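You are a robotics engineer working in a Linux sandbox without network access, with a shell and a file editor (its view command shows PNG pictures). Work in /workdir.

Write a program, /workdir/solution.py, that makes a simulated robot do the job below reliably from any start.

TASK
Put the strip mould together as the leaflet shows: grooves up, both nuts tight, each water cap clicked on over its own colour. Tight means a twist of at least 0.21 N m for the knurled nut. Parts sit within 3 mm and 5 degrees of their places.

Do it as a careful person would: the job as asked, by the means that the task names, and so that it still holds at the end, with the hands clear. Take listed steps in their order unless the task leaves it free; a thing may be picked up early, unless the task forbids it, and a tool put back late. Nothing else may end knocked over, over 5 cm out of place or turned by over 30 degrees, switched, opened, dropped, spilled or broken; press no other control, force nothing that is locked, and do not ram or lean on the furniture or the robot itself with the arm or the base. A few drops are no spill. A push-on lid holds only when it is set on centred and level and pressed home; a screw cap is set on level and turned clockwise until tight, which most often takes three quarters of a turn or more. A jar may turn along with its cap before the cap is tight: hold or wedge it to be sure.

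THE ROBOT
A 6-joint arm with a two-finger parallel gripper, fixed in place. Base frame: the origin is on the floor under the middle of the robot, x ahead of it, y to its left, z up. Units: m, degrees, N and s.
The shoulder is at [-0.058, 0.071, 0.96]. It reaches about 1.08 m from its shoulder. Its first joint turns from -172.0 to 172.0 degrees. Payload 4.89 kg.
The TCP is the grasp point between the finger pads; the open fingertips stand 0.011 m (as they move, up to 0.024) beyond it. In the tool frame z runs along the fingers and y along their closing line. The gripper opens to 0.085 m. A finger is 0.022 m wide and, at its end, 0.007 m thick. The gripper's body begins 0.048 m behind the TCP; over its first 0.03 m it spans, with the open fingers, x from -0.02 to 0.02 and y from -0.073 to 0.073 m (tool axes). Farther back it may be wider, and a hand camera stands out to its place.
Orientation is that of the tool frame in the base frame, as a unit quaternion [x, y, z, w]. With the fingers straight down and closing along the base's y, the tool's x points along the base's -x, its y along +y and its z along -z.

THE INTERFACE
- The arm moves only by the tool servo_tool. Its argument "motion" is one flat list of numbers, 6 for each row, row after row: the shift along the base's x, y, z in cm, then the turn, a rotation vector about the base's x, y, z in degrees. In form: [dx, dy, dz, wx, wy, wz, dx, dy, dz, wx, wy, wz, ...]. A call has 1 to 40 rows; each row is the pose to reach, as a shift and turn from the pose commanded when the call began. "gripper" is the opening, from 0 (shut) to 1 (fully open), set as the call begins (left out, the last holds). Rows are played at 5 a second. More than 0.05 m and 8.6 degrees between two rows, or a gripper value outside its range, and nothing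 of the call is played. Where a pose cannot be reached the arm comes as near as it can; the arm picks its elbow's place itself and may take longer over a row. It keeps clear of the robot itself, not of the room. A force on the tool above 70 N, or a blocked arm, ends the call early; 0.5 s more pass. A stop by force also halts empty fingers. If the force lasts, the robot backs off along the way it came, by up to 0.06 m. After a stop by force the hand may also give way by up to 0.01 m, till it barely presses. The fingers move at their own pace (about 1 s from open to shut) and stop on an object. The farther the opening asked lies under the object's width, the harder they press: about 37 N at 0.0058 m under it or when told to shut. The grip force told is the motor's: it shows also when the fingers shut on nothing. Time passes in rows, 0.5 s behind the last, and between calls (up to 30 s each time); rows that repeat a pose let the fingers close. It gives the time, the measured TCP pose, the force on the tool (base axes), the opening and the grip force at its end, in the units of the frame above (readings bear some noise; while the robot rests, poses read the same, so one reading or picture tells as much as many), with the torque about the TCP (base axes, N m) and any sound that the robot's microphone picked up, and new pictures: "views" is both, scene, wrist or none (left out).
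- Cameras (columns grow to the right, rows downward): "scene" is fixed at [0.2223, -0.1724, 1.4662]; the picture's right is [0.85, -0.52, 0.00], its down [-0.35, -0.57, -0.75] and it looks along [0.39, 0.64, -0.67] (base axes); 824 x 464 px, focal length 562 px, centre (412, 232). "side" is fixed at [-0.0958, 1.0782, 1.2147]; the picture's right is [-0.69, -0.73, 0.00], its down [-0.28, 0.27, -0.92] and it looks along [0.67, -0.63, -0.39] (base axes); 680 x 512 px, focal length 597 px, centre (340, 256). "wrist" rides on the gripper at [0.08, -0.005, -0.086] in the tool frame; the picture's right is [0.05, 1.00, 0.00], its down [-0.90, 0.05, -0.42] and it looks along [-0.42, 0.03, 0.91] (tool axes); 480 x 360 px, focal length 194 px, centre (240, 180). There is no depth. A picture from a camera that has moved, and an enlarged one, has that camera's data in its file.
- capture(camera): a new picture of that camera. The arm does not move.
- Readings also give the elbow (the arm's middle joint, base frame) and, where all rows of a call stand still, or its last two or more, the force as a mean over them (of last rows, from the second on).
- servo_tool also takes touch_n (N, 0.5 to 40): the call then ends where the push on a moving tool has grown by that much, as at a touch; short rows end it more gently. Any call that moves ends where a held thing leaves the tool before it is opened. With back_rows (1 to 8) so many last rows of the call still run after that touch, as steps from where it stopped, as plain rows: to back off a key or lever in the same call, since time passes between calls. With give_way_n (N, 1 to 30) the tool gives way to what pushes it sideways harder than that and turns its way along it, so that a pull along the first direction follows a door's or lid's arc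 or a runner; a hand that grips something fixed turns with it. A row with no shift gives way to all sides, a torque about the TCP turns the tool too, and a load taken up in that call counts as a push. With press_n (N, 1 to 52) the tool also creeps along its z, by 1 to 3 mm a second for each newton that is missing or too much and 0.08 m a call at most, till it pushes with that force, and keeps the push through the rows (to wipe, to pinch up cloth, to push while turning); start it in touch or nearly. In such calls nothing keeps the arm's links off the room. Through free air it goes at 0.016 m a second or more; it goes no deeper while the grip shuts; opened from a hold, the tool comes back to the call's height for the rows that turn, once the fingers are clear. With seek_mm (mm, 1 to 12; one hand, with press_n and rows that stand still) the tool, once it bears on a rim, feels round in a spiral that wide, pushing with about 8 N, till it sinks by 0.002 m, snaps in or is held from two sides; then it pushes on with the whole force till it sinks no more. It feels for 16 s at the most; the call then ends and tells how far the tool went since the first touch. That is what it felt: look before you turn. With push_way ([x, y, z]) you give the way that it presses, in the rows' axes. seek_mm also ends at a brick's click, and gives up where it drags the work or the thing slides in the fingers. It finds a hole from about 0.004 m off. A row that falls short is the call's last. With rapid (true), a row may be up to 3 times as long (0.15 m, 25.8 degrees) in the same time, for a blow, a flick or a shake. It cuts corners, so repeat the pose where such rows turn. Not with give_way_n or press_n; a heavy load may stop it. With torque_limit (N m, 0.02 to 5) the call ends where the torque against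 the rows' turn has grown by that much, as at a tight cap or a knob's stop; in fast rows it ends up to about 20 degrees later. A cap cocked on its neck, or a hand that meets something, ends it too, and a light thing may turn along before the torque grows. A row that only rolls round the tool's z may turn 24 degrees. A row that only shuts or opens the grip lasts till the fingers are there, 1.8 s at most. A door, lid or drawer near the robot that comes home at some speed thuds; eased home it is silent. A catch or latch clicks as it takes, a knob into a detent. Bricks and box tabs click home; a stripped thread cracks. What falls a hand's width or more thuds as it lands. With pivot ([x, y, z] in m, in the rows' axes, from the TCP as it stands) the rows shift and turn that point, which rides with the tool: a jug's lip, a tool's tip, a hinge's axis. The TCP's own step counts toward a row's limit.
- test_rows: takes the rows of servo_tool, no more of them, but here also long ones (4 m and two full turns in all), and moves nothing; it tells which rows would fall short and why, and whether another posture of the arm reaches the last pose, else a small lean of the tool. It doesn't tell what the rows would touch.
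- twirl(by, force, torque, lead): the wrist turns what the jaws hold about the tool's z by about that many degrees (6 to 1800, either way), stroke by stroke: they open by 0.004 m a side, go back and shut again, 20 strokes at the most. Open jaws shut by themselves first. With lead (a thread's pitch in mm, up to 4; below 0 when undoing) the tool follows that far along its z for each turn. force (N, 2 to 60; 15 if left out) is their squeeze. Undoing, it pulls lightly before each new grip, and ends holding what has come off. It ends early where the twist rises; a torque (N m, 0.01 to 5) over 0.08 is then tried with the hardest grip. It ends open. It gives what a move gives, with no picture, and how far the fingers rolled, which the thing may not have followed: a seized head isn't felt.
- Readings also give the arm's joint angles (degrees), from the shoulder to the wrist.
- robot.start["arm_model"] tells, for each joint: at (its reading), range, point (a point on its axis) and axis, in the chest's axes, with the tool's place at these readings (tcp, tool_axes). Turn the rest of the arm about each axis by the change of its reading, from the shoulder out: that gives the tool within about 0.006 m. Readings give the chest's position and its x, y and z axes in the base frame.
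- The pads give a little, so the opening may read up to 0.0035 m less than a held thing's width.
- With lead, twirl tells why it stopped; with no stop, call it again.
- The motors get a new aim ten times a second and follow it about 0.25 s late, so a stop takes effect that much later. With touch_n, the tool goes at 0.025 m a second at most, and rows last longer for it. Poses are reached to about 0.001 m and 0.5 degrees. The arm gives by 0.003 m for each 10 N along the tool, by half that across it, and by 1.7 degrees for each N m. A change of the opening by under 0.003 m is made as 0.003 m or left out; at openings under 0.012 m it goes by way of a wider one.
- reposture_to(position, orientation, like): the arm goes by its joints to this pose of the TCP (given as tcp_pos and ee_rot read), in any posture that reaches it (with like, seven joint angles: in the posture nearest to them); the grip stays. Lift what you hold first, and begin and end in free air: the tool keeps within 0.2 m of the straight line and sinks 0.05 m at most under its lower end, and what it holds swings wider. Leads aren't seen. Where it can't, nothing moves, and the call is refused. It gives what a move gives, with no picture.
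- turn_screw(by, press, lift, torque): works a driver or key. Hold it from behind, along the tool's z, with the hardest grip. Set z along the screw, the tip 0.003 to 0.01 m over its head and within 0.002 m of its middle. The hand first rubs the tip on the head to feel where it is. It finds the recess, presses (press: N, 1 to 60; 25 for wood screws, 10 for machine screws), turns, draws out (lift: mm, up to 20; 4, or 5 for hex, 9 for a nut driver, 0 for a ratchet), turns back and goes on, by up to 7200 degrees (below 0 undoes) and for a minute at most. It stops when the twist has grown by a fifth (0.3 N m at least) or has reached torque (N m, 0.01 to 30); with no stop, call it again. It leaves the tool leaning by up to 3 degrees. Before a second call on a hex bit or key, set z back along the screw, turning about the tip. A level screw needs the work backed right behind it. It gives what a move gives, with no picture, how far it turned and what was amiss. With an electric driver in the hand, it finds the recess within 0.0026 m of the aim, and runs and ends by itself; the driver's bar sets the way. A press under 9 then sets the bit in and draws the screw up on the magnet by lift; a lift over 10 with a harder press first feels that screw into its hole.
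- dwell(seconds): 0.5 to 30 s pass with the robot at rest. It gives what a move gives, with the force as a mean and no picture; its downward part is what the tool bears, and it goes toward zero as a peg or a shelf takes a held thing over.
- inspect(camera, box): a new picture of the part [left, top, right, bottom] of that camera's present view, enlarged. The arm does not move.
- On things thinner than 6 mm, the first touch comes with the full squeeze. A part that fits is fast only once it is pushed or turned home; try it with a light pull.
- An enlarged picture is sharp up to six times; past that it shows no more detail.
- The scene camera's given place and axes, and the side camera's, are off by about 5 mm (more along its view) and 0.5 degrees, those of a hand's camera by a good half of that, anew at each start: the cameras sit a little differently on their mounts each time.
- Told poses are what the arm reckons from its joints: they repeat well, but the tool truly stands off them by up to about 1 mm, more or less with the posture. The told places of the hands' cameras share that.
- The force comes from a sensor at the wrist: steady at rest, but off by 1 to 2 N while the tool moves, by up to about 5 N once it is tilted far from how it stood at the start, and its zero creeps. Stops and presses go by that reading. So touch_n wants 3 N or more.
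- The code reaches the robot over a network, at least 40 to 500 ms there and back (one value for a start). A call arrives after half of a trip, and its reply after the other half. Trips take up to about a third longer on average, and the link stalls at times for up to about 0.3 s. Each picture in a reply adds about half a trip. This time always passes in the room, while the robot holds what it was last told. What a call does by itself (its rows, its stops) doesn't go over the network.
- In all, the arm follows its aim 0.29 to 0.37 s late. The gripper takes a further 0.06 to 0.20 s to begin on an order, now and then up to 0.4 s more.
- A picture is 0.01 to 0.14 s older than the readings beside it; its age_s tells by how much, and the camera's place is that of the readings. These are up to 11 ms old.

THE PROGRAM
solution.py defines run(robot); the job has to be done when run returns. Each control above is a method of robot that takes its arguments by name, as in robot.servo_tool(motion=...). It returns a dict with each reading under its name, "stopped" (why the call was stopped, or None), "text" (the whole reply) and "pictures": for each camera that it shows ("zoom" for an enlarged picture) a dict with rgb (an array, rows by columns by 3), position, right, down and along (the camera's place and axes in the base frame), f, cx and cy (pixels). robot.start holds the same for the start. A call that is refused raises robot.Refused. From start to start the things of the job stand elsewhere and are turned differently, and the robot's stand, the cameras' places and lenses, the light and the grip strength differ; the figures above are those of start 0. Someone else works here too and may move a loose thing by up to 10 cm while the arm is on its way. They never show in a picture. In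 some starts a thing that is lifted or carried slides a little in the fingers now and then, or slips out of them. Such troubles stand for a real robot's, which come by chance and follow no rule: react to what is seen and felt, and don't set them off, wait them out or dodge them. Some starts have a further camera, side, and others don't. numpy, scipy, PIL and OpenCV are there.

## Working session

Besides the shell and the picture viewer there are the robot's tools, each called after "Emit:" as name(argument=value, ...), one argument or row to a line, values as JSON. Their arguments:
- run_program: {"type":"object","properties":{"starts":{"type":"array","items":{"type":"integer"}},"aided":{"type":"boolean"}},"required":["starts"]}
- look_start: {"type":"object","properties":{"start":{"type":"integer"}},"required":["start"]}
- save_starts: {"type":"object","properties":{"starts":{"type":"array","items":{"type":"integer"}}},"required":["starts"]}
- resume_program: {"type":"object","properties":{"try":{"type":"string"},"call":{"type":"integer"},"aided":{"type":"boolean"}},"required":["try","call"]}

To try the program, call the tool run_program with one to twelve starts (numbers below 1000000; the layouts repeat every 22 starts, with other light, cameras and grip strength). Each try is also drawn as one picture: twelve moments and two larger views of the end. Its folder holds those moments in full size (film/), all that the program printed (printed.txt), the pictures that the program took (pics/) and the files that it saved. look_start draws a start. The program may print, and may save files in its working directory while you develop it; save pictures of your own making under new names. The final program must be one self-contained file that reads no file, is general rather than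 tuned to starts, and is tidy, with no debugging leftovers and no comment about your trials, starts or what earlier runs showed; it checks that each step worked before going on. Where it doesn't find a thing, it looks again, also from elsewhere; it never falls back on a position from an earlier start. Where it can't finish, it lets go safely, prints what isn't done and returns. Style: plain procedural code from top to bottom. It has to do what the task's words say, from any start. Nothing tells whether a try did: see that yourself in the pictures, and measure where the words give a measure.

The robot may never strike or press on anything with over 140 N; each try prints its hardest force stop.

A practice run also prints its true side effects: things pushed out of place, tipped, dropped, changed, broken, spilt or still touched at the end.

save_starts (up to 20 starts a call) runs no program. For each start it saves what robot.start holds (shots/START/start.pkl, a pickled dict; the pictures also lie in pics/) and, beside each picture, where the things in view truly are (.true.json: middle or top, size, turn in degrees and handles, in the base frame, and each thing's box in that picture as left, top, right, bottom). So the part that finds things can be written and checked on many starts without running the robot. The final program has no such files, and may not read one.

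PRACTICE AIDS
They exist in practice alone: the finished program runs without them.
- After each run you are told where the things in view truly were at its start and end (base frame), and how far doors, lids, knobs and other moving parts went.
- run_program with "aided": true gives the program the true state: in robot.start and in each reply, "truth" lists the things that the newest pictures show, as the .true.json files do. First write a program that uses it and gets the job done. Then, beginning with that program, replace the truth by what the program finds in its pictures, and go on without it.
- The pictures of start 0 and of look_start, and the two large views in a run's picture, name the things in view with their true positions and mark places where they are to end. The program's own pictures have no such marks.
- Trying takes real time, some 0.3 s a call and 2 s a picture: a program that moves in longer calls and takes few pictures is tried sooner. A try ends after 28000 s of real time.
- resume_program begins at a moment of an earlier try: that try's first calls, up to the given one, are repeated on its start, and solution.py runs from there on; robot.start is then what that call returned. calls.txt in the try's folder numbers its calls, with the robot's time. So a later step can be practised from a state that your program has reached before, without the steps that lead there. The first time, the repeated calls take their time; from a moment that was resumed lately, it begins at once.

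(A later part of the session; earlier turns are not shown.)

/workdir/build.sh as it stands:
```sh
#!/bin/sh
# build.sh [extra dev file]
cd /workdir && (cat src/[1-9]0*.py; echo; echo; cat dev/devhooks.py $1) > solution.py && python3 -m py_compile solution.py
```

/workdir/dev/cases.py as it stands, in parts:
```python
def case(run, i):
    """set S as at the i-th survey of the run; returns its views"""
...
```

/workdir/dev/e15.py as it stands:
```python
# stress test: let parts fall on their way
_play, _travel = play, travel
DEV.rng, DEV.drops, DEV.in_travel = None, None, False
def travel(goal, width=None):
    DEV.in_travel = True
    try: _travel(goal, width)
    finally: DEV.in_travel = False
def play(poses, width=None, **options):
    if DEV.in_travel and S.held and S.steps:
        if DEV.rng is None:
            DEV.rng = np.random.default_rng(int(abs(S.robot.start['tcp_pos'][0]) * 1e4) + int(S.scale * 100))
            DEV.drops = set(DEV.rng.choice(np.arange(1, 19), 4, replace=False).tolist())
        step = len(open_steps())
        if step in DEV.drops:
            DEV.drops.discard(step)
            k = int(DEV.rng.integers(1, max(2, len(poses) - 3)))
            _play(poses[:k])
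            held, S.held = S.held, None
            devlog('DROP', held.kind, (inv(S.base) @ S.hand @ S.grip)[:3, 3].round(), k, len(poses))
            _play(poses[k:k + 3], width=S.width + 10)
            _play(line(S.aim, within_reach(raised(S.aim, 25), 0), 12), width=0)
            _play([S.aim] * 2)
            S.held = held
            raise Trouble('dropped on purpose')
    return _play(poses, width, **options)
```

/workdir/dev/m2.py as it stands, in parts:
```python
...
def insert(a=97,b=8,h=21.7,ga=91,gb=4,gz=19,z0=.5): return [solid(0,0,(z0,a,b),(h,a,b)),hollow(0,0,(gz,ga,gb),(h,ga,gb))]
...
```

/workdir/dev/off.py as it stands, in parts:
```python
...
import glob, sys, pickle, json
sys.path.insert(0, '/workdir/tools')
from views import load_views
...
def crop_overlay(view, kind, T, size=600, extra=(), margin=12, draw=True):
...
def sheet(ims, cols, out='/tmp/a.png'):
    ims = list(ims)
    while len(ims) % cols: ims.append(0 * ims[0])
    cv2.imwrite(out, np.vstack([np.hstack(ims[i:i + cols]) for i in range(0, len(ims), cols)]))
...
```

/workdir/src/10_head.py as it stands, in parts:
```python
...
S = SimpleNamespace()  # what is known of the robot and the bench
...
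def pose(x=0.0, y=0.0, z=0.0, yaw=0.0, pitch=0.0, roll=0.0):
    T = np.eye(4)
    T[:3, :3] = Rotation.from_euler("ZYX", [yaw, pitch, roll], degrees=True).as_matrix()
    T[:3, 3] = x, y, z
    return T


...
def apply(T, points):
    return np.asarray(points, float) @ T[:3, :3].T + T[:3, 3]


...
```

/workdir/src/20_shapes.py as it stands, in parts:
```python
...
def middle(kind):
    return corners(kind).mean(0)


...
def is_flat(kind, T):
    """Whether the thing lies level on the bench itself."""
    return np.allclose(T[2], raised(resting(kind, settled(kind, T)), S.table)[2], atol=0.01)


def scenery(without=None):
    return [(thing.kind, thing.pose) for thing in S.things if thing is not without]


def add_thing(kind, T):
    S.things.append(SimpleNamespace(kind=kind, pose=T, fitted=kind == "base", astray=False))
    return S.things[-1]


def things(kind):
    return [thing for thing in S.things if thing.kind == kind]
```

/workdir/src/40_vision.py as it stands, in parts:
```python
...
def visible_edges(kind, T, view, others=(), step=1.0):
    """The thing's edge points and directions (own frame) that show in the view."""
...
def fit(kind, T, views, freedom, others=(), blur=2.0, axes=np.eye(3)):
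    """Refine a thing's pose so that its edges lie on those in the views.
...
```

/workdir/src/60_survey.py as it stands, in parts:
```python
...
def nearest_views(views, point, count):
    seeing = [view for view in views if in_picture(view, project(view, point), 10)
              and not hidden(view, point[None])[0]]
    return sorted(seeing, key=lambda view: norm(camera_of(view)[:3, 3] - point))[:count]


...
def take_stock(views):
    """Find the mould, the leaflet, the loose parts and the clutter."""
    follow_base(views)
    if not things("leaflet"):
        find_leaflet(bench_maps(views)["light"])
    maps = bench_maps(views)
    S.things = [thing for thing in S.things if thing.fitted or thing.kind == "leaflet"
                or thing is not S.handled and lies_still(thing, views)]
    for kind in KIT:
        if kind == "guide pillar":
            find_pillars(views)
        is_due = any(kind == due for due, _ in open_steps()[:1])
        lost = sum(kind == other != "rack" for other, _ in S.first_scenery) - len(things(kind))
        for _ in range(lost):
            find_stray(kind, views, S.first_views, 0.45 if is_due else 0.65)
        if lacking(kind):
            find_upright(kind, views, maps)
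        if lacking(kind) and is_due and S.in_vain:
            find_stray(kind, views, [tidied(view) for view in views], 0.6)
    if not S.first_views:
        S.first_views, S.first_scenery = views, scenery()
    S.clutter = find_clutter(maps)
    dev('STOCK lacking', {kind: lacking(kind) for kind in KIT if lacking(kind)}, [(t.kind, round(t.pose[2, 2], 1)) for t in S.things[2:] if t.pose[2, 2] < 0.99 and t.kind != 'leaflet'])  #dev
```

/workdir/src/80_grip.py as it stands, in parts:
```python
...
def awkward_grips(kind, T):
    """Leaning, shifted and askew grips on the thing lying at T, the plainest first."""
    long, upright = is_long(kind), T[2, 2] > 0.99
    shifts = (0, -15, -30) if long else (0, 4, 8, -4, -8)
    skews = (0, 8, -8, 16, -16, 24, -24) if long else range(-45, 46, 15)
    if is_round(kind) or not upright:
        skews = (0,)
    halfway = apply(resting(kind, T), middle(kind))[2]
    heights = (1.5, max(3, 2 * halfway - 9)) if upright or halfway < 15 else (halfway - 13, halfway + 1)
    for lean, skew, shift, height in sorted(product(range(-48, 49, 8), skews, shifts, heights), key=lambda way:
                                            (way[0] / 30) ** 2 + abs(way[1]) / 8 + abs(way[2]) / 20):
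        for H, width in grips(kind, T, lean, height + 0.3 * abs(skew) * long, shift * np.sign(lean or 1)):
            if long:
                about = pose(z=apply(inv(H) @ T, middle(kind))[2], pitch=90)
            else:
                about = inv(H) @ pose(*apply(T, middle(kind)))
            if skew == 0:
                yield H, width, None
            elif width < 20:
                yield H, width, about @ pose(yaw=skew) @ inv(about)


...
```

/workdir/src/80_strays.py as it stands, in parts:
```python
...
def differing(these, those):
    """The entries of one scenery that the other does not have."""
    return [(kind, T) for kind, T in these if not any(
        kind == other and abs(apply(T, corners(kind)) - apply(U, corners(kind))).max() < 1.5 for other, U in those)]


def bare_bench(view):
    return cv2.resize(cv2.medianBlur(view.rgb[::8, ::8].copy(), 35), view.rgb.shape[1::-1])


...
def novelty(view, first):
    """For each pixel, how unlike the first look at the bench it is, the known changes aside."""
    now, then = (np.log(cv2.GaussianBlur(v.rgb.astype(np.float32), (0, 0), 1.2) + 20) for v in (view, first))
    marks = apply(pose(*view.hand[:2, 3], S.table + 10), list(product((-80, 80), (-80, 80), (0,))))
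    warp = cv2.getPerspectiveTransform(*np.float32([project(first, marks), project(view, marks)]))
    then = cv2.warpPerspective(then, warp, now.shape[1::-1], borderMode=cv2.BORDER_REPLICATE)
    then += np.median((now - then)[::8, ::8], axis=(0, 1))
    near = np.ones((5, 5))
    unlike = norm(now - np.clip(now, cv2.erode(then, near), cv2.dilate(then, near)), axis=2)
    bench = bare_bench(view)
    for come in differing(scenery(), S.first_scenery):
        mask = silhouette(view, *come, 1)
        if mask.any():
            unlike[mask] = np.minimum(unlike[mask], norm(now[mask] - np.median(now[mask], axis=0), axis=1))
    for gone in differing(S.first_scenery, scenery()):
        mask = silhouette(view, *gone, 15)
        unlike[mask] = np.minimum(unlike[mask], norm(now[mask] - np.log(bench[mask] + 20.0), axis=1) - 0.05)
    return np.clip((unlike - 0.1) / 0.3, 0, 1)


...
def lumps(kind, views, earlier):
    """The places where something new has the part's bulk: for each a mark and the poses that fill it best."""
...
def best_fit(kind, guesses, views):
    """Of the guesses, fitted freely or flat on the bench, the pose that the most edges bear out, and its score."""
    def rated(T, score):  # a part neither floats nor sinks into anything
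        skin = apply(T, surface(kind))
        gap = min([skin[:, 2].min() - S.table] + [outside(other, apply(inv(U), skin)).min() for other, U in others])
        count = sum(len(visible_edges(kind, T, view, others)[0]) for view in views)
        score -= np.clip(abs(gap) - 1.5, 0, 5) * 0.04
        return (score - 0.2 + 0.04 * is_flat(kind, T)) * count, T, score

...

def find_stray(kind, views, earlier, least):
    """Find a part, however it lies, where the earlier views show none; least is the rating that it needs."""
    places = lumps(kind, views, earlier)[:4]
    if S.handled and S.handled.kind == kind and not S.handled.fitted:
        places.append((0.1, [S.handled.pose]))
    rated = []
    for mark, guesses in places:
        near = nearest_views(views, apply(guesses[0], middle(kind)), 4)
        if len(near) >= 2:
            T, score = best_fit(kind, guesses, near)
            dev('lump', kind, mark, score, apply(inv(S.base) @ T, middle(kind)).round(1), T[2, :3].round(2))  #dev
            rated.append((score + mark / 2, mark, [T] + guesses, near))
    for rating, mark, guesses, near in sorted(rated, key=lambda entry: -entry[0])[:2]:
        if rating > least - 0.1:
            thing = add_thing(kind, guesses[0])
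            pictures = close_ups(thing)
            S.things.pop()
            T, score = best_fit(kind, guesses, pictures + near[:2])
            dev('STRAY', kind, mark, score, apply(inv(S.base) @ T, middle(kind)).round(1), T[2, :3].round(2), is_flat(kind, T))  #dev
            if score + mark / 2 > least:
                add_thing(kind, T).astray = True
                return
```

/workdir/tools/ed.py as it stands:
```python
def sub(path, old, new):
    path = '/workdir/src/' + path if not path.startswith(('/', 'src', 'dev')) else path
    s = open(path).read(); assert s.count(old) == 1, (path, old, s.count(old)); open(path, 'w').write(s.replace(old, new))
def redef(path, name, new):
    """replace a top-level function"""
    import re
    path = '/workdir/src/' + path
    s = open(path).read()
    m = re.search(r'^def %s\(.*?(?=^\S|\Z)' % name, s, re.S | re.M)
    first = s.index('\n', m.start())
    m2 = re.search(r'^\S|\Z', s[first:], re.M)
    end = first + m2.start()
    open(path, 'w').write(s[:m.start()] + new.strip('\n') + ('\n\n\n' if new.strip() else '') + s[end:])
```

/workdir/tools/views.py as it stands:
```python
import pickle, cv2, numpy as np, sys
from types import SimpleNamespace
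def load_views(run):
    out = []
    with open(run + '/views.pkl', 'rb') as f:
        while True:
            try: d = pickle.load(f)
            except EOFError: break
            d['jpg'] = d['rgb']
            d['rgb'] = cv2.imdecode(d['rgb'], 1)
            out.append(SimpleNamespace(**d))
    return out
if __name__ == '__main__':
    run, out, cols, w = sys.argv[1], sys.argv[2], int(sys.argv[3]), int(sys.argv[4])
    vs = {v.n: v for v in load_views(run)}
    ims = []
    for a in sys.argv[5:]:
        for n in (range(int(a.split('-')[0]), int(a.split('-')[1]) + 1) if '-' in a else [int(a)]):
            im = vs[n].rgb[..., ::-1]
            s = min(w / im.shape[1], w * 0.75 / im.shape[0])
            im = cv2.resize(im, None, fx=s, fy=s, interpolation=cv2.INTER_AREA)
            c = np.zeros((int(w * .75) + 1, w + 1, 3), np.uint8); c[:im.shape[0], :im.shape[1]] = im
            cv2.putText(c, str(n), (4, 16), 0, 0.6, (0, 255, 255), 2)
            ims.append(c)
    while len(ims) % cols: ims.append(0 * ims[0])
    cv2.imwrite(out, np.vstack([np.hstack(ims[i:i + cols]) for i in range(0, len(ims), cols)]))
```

```bash
cd /workdir && python3 - <<'EOF'
import sys
sys.path.insert(0,'/workdir/tools')
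from ed import *
s='80_strays.py'
sub(s,'''def find_stray(kind''','''def is_another(kind, T, score, earlier):
    """Whether the match at T is a known part, or a spare or look-alike that has been there all along."""
    def is_among(placed):
        return any(kind == other and norm(apply(U, middle(kind)) - centre) < 6 for other, U in placed)

    centre = apply(T, middle(kind))
    before = fit(kind, T, nearest_views(earlier, centre, 4), [1, 1, 0, 0, 0, 0], S.first_scenery[:1], 1)[1]
    return is_among(scenery()) or before > 0.85 * score and not is_among(S.first_scenery)


def find_stray(kind''')
sub(s,'''            rated.append((score + mark / 2, mark, [T] + guesses, near))
''','''            if not is_another(kind, T, score, earlier):
                rated.append((score + mark / 2, mark, [T] + guesses, near))
''')
sub(s,"T[2, :3].round(2))  #dev\n            if not","T[2, :3].round(2), is_another(kind, T, score, earlier))  #dev\n            if not")
sub('60_survey.py','for view in views], 0.6)','for view in views], 0.85)')
sub('80_grip.py','(1.5, max(3, 2 * halfway - 9))','(1.5, max(3, 2 * halfway - 9), -4.5)')
EOF
cat > dev/t28.py <<'EOF'
"""replay the finder on every survey of some dev runs (no close-ups)"""
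exec(open('dev/off.py').read()); exec(open('dev/cases.py').read())
def close_ups(thing): return []
_dev = dev
def dev(*a):
    if a[0] in ('lump', 'STRAY'): _dev(*a)
for run in sys.argv[1:]:
    run, _, only = run.partition(':')
    for i in (map(int, only.split(',')) if only else range(1, 9)):
        views = case(run, i)
        if views is None: break
        print(run, i, S.handled and S.handled.kind, flush=True)
        take_stock(views)
EOF
(timeout 550 python3 dev/t28.py 034_start93:4 034_start97:3,6 034_start95:2 > /tmp/o1.txt 2>&1 &) ; timeout 550 python3 dev/t28.py 034_start96:2 034_start92:1,4 034_start94:2 > /tmp/o2.txt 2>&1; sleep 20; cat /tmp/o1.txt /tmp/o2.txt
```

```text
034_start93 4 blue cap
   lump blue cap 0.541 0.556 [-110.7  -56.5   29.6] [ 0.01 -0.01  1.  ] False
   lump blue cap 0.109 0.489 [276.7 154.6   8. ] [ 0.9   0.44 -0.  ] False
   lump blue cap 0.098 0.25 [-53.3 -25.6  52.1] [ 0.33 -0.7  -0.64] False
   lump blue cap 0.095 0.318 [-58.  -25.8  47.8] [-0.59  0.78  0.2 ] False
   lump blue cap 0.1 0.109 [343.5  93.5   9. ] [ 0.  0. -1.] True
   STRAY blue cap 0.541 0.557 [-110.2  -57.7   29.3] [ 0.13 -0.01  0.99] False
034_start97 3 guide bush
   lump guide bush 0.308 0.3 [214.6  65.6  29.1] [ 0.68 -0.63  0.38] True
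   lump guide bush 0.208 0.199 [221.   12.2  33.9] [-0.87  0.35 -0.34] True
   lump guide bush 0.194 0.408 [-133.4    3.8   42. ] [-0.6  -0.3   0.74] True
   lump guide bush 0.146 0.184 [-4.9  1.8 58.6] [ 0.01  0.75 -0.66] True
   lump guide bush 0.1 0.457 [ 247.1 -188.1   10.3] [-0.  0.  1.] False
   STRAY guide bush 0.1 0.601 [ 245.  -186.9   10.5] [-0.18  0.11  0.98] False
034_start97 6 red cap
   lump red cap 0.096 0.673 [216.3  59.9   9.1] [-0. -0.  1.] False
   lump red cap 0.067 0.224 [-30.1   1.9  58.4] [ 0.73  0.69 -0.02] False
   lump red cap 0.065 0.262 [-131.3  -23.7   55.1] [ 0.99 -0.1  -0.13] False
   lump red cap 0.065 0.369 [228.   20.2   8. ] [-0.44  0.9  -0.  ] False
   lump red cap 0.1 0.517 [ 179.7 -154.2    9.1] [-0.  0.  1.] False
   STRAY red cap 0.096 0.446 [214.6  66.2  28.7] [-0.44 -0.81 -0.38] False
034_start95 2 cavity insert
   lump cavity insert 0.202 0.177 [-269.6  -86.1  100.6] [-0.99 -0.14  0.09] False
   lump cavity insert 0.142 0.337 [34.8 12.6 48.6] [ 0.01 -0.92  0.38] True
   lump cavity insert 0.103 0.252 [-7.3  0.2 63.6] [0.15 0.36 0.92] False
   lump cavity insert 0.077 0.678 [-271.5   12.2   11.5] [ 0. -0.  1.] False
   lump cavity insert 0.1 0.176 [-249.   -32.8   11.5] [0. 0. 1.] True
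   STRAY cavity insert 0.077 0.653 [-271.3   12.1   11.5] [0. 0. 1.] True
034_start96 2 guide pillar
   lump guide pillar 0.185 0.576 [210.8  46.1  47. ] [-0.01  0.    1.  ] False
   lump guide pillar 0.143 0.224 [100.1 -26.   62.6] [ 0.03 -0.32  0.95] True
   lump guide pillar 0.138 0.319 [-81.1 -14.5  41.8] [-0.39 -0.68  0.62] False
   lump guide pillar 0.111 0.384 [-57.5 -32.6  49. ] [ 0.79 -0.23  0.56] False
   lump guide pillar 0.1 0.195 [192.8  44.1  28.8] [0. 0. 1.] False
   STRAY guide pillar 0.185 0.54 [210.8  46.1  46.6] [0.01 0.02 1.  ] False
034_start92 1 guide pillar
   lump guide pillar 0.322 0.488 [191.1   2.6  29.1] [-0.  0.  1.] False
   lump guide pillar 0.181 0.314 [285.6   3.3  43.8] [ 0.21 -0.09  0.97] True
   lump guide pillar 0.177 0.284 [ 82.3 -27.9  42.8] [0.24 0.76 0.6 ] False
   lump guide pillar 0.169 0.195 [-92.3 -29.3  17.7] [-0.2   0.98 -0.  ] True
   lump guide pillar 0.1 0.135 [281.3   7.5  29.1] [0. 0. 1.] False
   STRAY guide pillar 0.322 0.412 [191.1   2.7  29.1] [0. 0. 1.] True
034_start92 4 sprue bush
   lump sprue bush 0.32 0.271 [-129.6  -41.    30.9] [-0.67  0.34  0.66] False
   lump sprue bush 0.282 0.486 [282.1   8.1   7.5] [ 0.    0.08 -1.  ] False
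   lump sprue bush 0.233 0.269 [-74.8 -32.1  46.5] [-0.53  0.81 -0.24] False
   lump sprue bush 0.226 0.165 [124.7 -37.2  31.8] [-0.83 -0.56 -0.08] True
   lump sprue bush 0.1 0.588 [ 334.8 -142.    11.7] [0. 0. 1.] False
   STRAY sprue bush 0.1 0.628 [ 335.  -142.1   11.7] [ 0. -0.  1.] True
034_start94 2 guide pillar
   lump guide pillar 0.492 0.599 [-126.2  -23.6   46.5] [-0.01 -0.    1.  ] False
   lump guide pillar 0.407 0.277 [-112.5  -27.    16.8] [-0.41  0.91  0.11] True
   lump guide pillar 0.114 0.263 [ 66.2 -19.6  26.8] [-0.78 -0.6   0.14] True
   lump guide pillar 0.09 0.378 [ 0.8 -5.5 45. ] [0.03 0.75 0.67] False
   lump guide pillar 0.1 0.181 [194.   16.1  39.3] [-0.03  0.1   0.99] True
   STRAY guide pillar 0.492 0.606 [-126.   -23.7   46.5] [0.   0.01 1.  ] False
```

```bash
cd /workdir && python3 - <<'EOF'
import sys
sys.path.insert(0,'/workdir/tools')
from ed import *
s='80_strays.py'
sub(s,'S.first_scenery[:1], 1)','S.first_scenery, 1)')
sub(s,'''    bench = bare_bench(view)
    for come in differing(scenery(), S.first_scenery):
        mask = silhouette(view, *come, 1)
        if mask.any():
            unlike[mask] = np.minimum(unlike[mask], norm(now[mask] - np.median(now[mask], axis=0), axis=1))
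    for gone in differing(S.first_scenery, scenery()):
        mask = silhouette(view, *gone, 15)
        unlike[mask] = np.minimum(unlike[mask], norm(now[mask] - np.log(bench[mask] + 20.0), axis=1) - 0.05)
''','''    unlike_bench = norm(now - np.log(bare_bench(view) + np.float32(20)), axis=2) - 0.05
    for gone in differing(S.first_scenery, scenery()):  # its shadow has gone with it
        unlike[silhouette(view, *gone, 0)] = np.inf
        np.minimum(unlike, unlike_bench, out=unlike, where=silhouette(view, *gone, 15))
    for mask in (silhouette(view, kind, T, 1) for kind, T in scenery() if kind != "base"):
        if mask.any():
            unlike[mask] = np.minimum(unlike[mask], norm(now[mask] - np.median(now[mask], axis=0), axis=1))
''')
EOF
sed -i 's/^def close_ups(thing): return \[\]/def close_ups(thing): return nearest_views(views, thing.pose[:3, 3], 4)[2:]/' dev/t28.py
(timeout 550 python3 dev/t28.py 034_start93:4 034_start97:3,6 034_start95:2 > /tmp/o1.txt 2>&1 &) ; timeout 550 python3 dev/t28.py 034_start96:2 034_start92:1,4 034_start94:2 > /tmp/o2.txt 2>&1; sleep 20; cat /tmp/o1.txt /tmp/o2.txt
```

```text
034_start93 4 blue cap
   lump blue cap 0.541 0.556 [-110.7  -56.5   29.6] [ 0.01 -0.01  1.  ] False
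   lump blue cap 0.103 0.862 [269.8 137.1   9. ] [-0. -0.  1.] False
   lump blue cap 0.098 0.25 [-53.3 -25.6  52.1] [ 0.33 -0.7  -0.64] False
   lump blue cap 0.095 0.318 [-58.  -25.8  47.8] [-0.59  0.78  0.2 ] False
   lump blue cap 0.1 0.109 [343.5  93.5   9. ] [ 0.  0. -1.] True
   STRAY blue cap 0.103 0.862 [269.8 137.1   9. ] [0. 0. 1.] True
034_start97 3 guide bush
   lump guide bush 0.876 0.458 [ 247.1 -188.1   10.3] [-0.  0.  1.] False
   lump guide bush 0.269 0.234 [214.4  52.8  32.7] [0.04 0.7  0.72] True
   lump guide bush 0.238 0.345 [221.8  14.4   8.1] [-0.9  -0.24 -0.36] True
   lump guide bush 0.196 0.31 [-130.4   -1.    43.7] [-0.19  0.48  0.85] True
   lump guide bush 0.1 0.457 [ 247.1 -188.1   10.3] [-0.  0.  1.] False
   STRAY guide bush 0.876 0.458 [ 247.1 -188.1   10.3] [ 0. -0.  1.] True
034_start97 6 red cap
   lump red cap 0.858 0.52 [ 179.6 -154.1    9.1] [ 0. -0.  1.] False
   lump red cap 0.094 0.659 [223.   15.    9.1] [ 0. -0.  1.] True
   lump red cap 0.094 0.673 [216.4  59.9   9.1] [0. 0. 1.] True
   lump red cap 0.068 0.239 [-130.4  -23.5   56.8] [ 0.02 -1.    0.  ] False
   lump red cap 0.1 0.517 [ 179.7 -154.2    9.1] [-0.  0.  1.] False
   STRAY red cap 0.858 0.52 [ 179.6 -154.1    9.1] [-0.  0.  1.] True
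034_start95 2 cavity insert
   lump cavity insert 0.897 0.677 [-271.6   12.3   11.5] [ 0. -0.  1.] False
   lump cavity insert 0.32 0.169 [-231.3   47.8   67.3] [-0.61  0.73  0.32] True
   lump cavity insert 0.153 0.673 [ 0.1 19.7 19.4] [-0.    0.02  1.  ] True
   lump cavity insert 0.114 0.268 [-29.3   4.3  61.4] [-0.23 -0.45 -0.86] False
   lump cavity insert 0.1 0.176 [-249.   -32.8   11.5] [0. 0. 1.] True
   STRAY cavity insert 0.897 0.678 [-271.5   12.2   11.5] [ 0. -0.  1.] True
034_start96 2 guide pillar
   lump guide pillar 0.184 0.574 [210.8  46.1  47. ] [-0.01  0.    1.  ] False
   lump guide pillar 0.138 0.319 [-81.1 -14.5  41.8] [-0.39 -0.68  0.62] False
   lump guide pillar 0.133 0.231 [102.6 -21.1  56.1] [ 0.3  -0.13  0.95] False
   lump guide pillar 0.131 0.267 [213.1  48.   45. ] [ 0.22 -0.17  0.96] False
   lump guide pillar 0.1 0.195 [192.8  44.1  28.8] [0. 0. 1.] False
   STRAY guide pillar 0.184 0.574 [210.8  46.1  47. ] [-0.01  0.    1.  ] False
034_start92 1 guide pillar
   lump guide pillar 0.322 0.488 [191.1   2.6  29.1] [-0.  0.  1.] False
   lump guide pillar 0.195 0.289 [285.2   3.9  40.5] [ 0.03 -0.23  0.97] False
   lump guide pillar 0.175 0.26 [-74.3 -34.4  28.8] [-0.91 -0.4   0.08] False
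   lump guide pillar 0.164 0.298 [255.4 -29.   31.7] [-0.21 -0.12  0.97] False
   lump guide pillar 0.1 0.135 [281.3   7.5  29.1] [0. 0. 1.] False
   STRAY guide pillar 0.322 0.488 [191.1   2.6  29.1] [-0. -0.  1.] True
034_start92 4 sprue bush
   lump sprue bush 0.453 0.589 [ 334.8 -142.    11.7] [-0. -0.  1.] False
   lump sprue bush 0.316 0.291 [-125.6  -41.8   32. ] [-0.    0.77  0.64] False
   lump sprue bush 0.231 0.316 [121.6 -40.1  29.8] [-0.81 -0.02  0.58] False
   lump sprue bush 0.218 0.249 [-67.2 -32.3  47.5] [ 0.91  0.34 -0.25] False
   lump sprue bush 0.1 0.588 [ 334.8 -142.    11.7] [0. 0. 1.] False
   STRAY sprue bush 0.453 0.589 [ 334.8 -142.    11.7] [-0. -0.  1.] True
034_start94 2 guide pillar
   lump guide pillar 0.502 0.6 [-126.2  -23.6   46.5] [-0.01 -0.    1.  ] False
   lump guide pillar 0.408 0.324 [-112.5  -27.1   17. ] [0.99 0.03 0.12] True
   lump guide pillar 0.118 0.307 [66.9 16.8 27.6] [0.73 0.67 0.13] False
   lump guide pillar 0.111 0.49 [ 65.9 -20.5  31.9] [-0.94  0.34  0.02] False
   lump guide pillar 0.1 0.181 [194.   16.1  39.3] [-0.03  0.1   0.99] True
   STRAY guide pillar 0.502 0.6 [-126.2  -23.6   46.5] [-0.01 -0.    1.  ] False
```

```bash
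cd /workdir && cat > /tmp/d.py <<'EOF'
exec(open('dev/off.py').read()); exec(open('dev/cases.py').read())
views = case('034_start93', 4); kind = 'blue cap'; T = S.base @ pose(269.8, 137.1, 0)
ims = []
for vs in (S.first_views, views):
    near = nearest_views(vs, apply(T, middle(kind)), 4)
    print(len(near), [fit(kind, T, [v], [1, 1, 0, 0, 0, 0], S.first_scenery, 1)[1] for v in near], fit(kind, T, near, [1, 1, 0, 0, 0, 0], S.first_scenery, 1)[1])
    ims += [crop_overlay(v, kind, T, 300, margin=30) for v in (near * 4)[:4]]
sheet(ims, 4)
EOF
python3 /tmp/d.py
```

```text
4 [np.float64(0.796257489502934), np.float64(0.7269762971329556), np.float64(0.9448936266408232), np.float64(0.836079125769199)] 0.7252589782051835
4 [np.float64(0.9604866756653428), np.float64(0.9871218377646366), np.float64(0.9814054688983888), np.float64(0.988663108153761)] 0.8600517081725041
```

View /tmp/a.png

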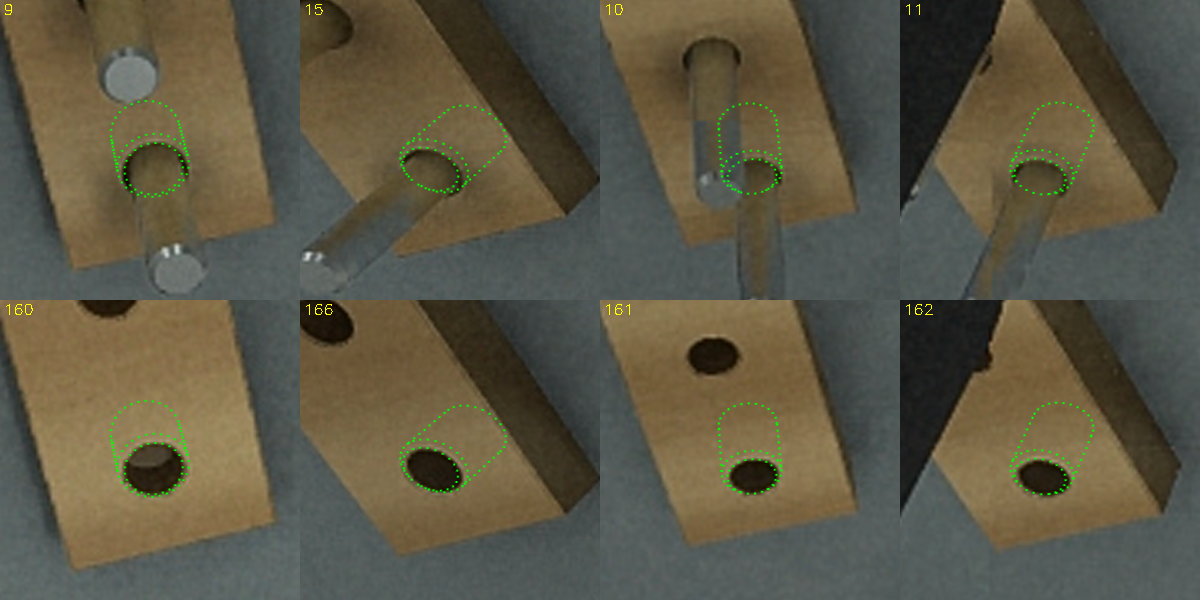

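```bash
cd /workdir && python3 - <<'EOF'
import sys
sys.path.insert(0,'/workdir/tools')
from ed import *
s='80_strays.py'
sub(s,'''    def rated(T, score):  # a part neither floats nor sinks into anything
''','''    def rated(T, score):  # a part neither floats, nor sinks into anything, nor is all but hidden
''')
sub(s,'''        count = sum(len(visible_edges(kind, T, view, others)[0]) for view in views)
        score -= np.clip(abs(gap) - 1.5, 0, 5) * 0.04
''','''        count, most = (sum(len(visible_edges(kind, T, view, cover)[0]) for view in views) for cover in (others, ()))
        score = score * min(1, 2 * count / (most + 1)) - np.clip(abs(gap) - 1.5, 0, 5) * 0.04
''')
sub(s,'or a spare or look-alike that','or a look-alike that')
redef(s,'find_stray','''
def find_stray(kind, views, earlier, least):
    """Find a part, however it lies, where the earlier views show none; least is the rating that it needs."""
    places = lumps(kind, views, earlier)[:4]
    if S.handled and S.handled.kind == kind and not S.handled.fitted:
        places.append((0.2, [S.handled.pose]))
    rated = []
    for mark, guesses in places:
        near = nearest_views(views, apply(guesses[0], middle(kind)), 4)
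        if len(near) >= 2:
            T, score = best_fit(kind, guesses, near)
            dev('lump', kind, mark, score, apply(inv(S.base) @ T, middle(kind)).round(1), T[2, :3].round(2), is_another(kind, T, score, earlier))  #dev
            if score + mark > least - 0.1 and not is_another(kind, T, score, earlier):
                rated.append((score + mark, mark, [T] + guesses, near))
    for _, mark, guesses, near in sorted(rated, key=lambda entry: -entry[0])[:2]:
        pictures = close_ups(add_thing(kind, guesses[0]))
        S.things.pop()
        T, score = best_fit(kind, guesses, pictures + near[:2])
        dev('STRAY', kind, mark, score, apply(inv(S.base) @ T, middle(kind)).round(1), T[2, :3].round(2), is_flat(kind, T))  #dev
        if score > max(0.18, least - mark):
            add_thing(kind, T).astray = True
            return
''')
sub('60_survey.py','0.45 if is_due else 0.65','0.6 if is_due else 0.9')
sub('60_survey.py','for view in views], 0.85)','for view in views], 1.15)')
EOF
tail -5 src/80_strays.py; grep -n "S.things.pop" -B3 -A3 src/80_strays.py | head -20
```

```text
        if score > max(0.18, least - mark):
            add_thing(kind, T).astray = True
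            return


197-                rated.append((score + mark, mark, [T] + guesses, near))
198-    for _, mark, guesses, near in sorted(rated, key=lambda entry: -entry[0])[:2]:
199-        pictures = close_ups(add_thing(kind, guesses[0]))
200:        S.things.pop()
201-        T, score = best_fit(kind, guesses, pictures + near[:2])
202-        dev('STRAY', kind, mark, score, apply(inv(S.base) @ T, middle(kind)).round(1), T[2, :3].round(2), is_flat(kind, T))  #dev
203-        if score > max(0.18, least - mark):
```

```bash
cd /workdir && sed -i 's/np.arange(1, 19), 4,/np.arange(1, 19), 5,/; s/k = int(DEV.rng.integers(1, max(2, len(poses) - 3)))/k = int(DEV.rng.integers(3, max(4, len(poses) - 3)))/' dev/e15.py && ./build.sh dev/e15.py; df -h /workdir | tail -1
```

```text
/dev/vda        252G  9.3G   72G  12% /
```

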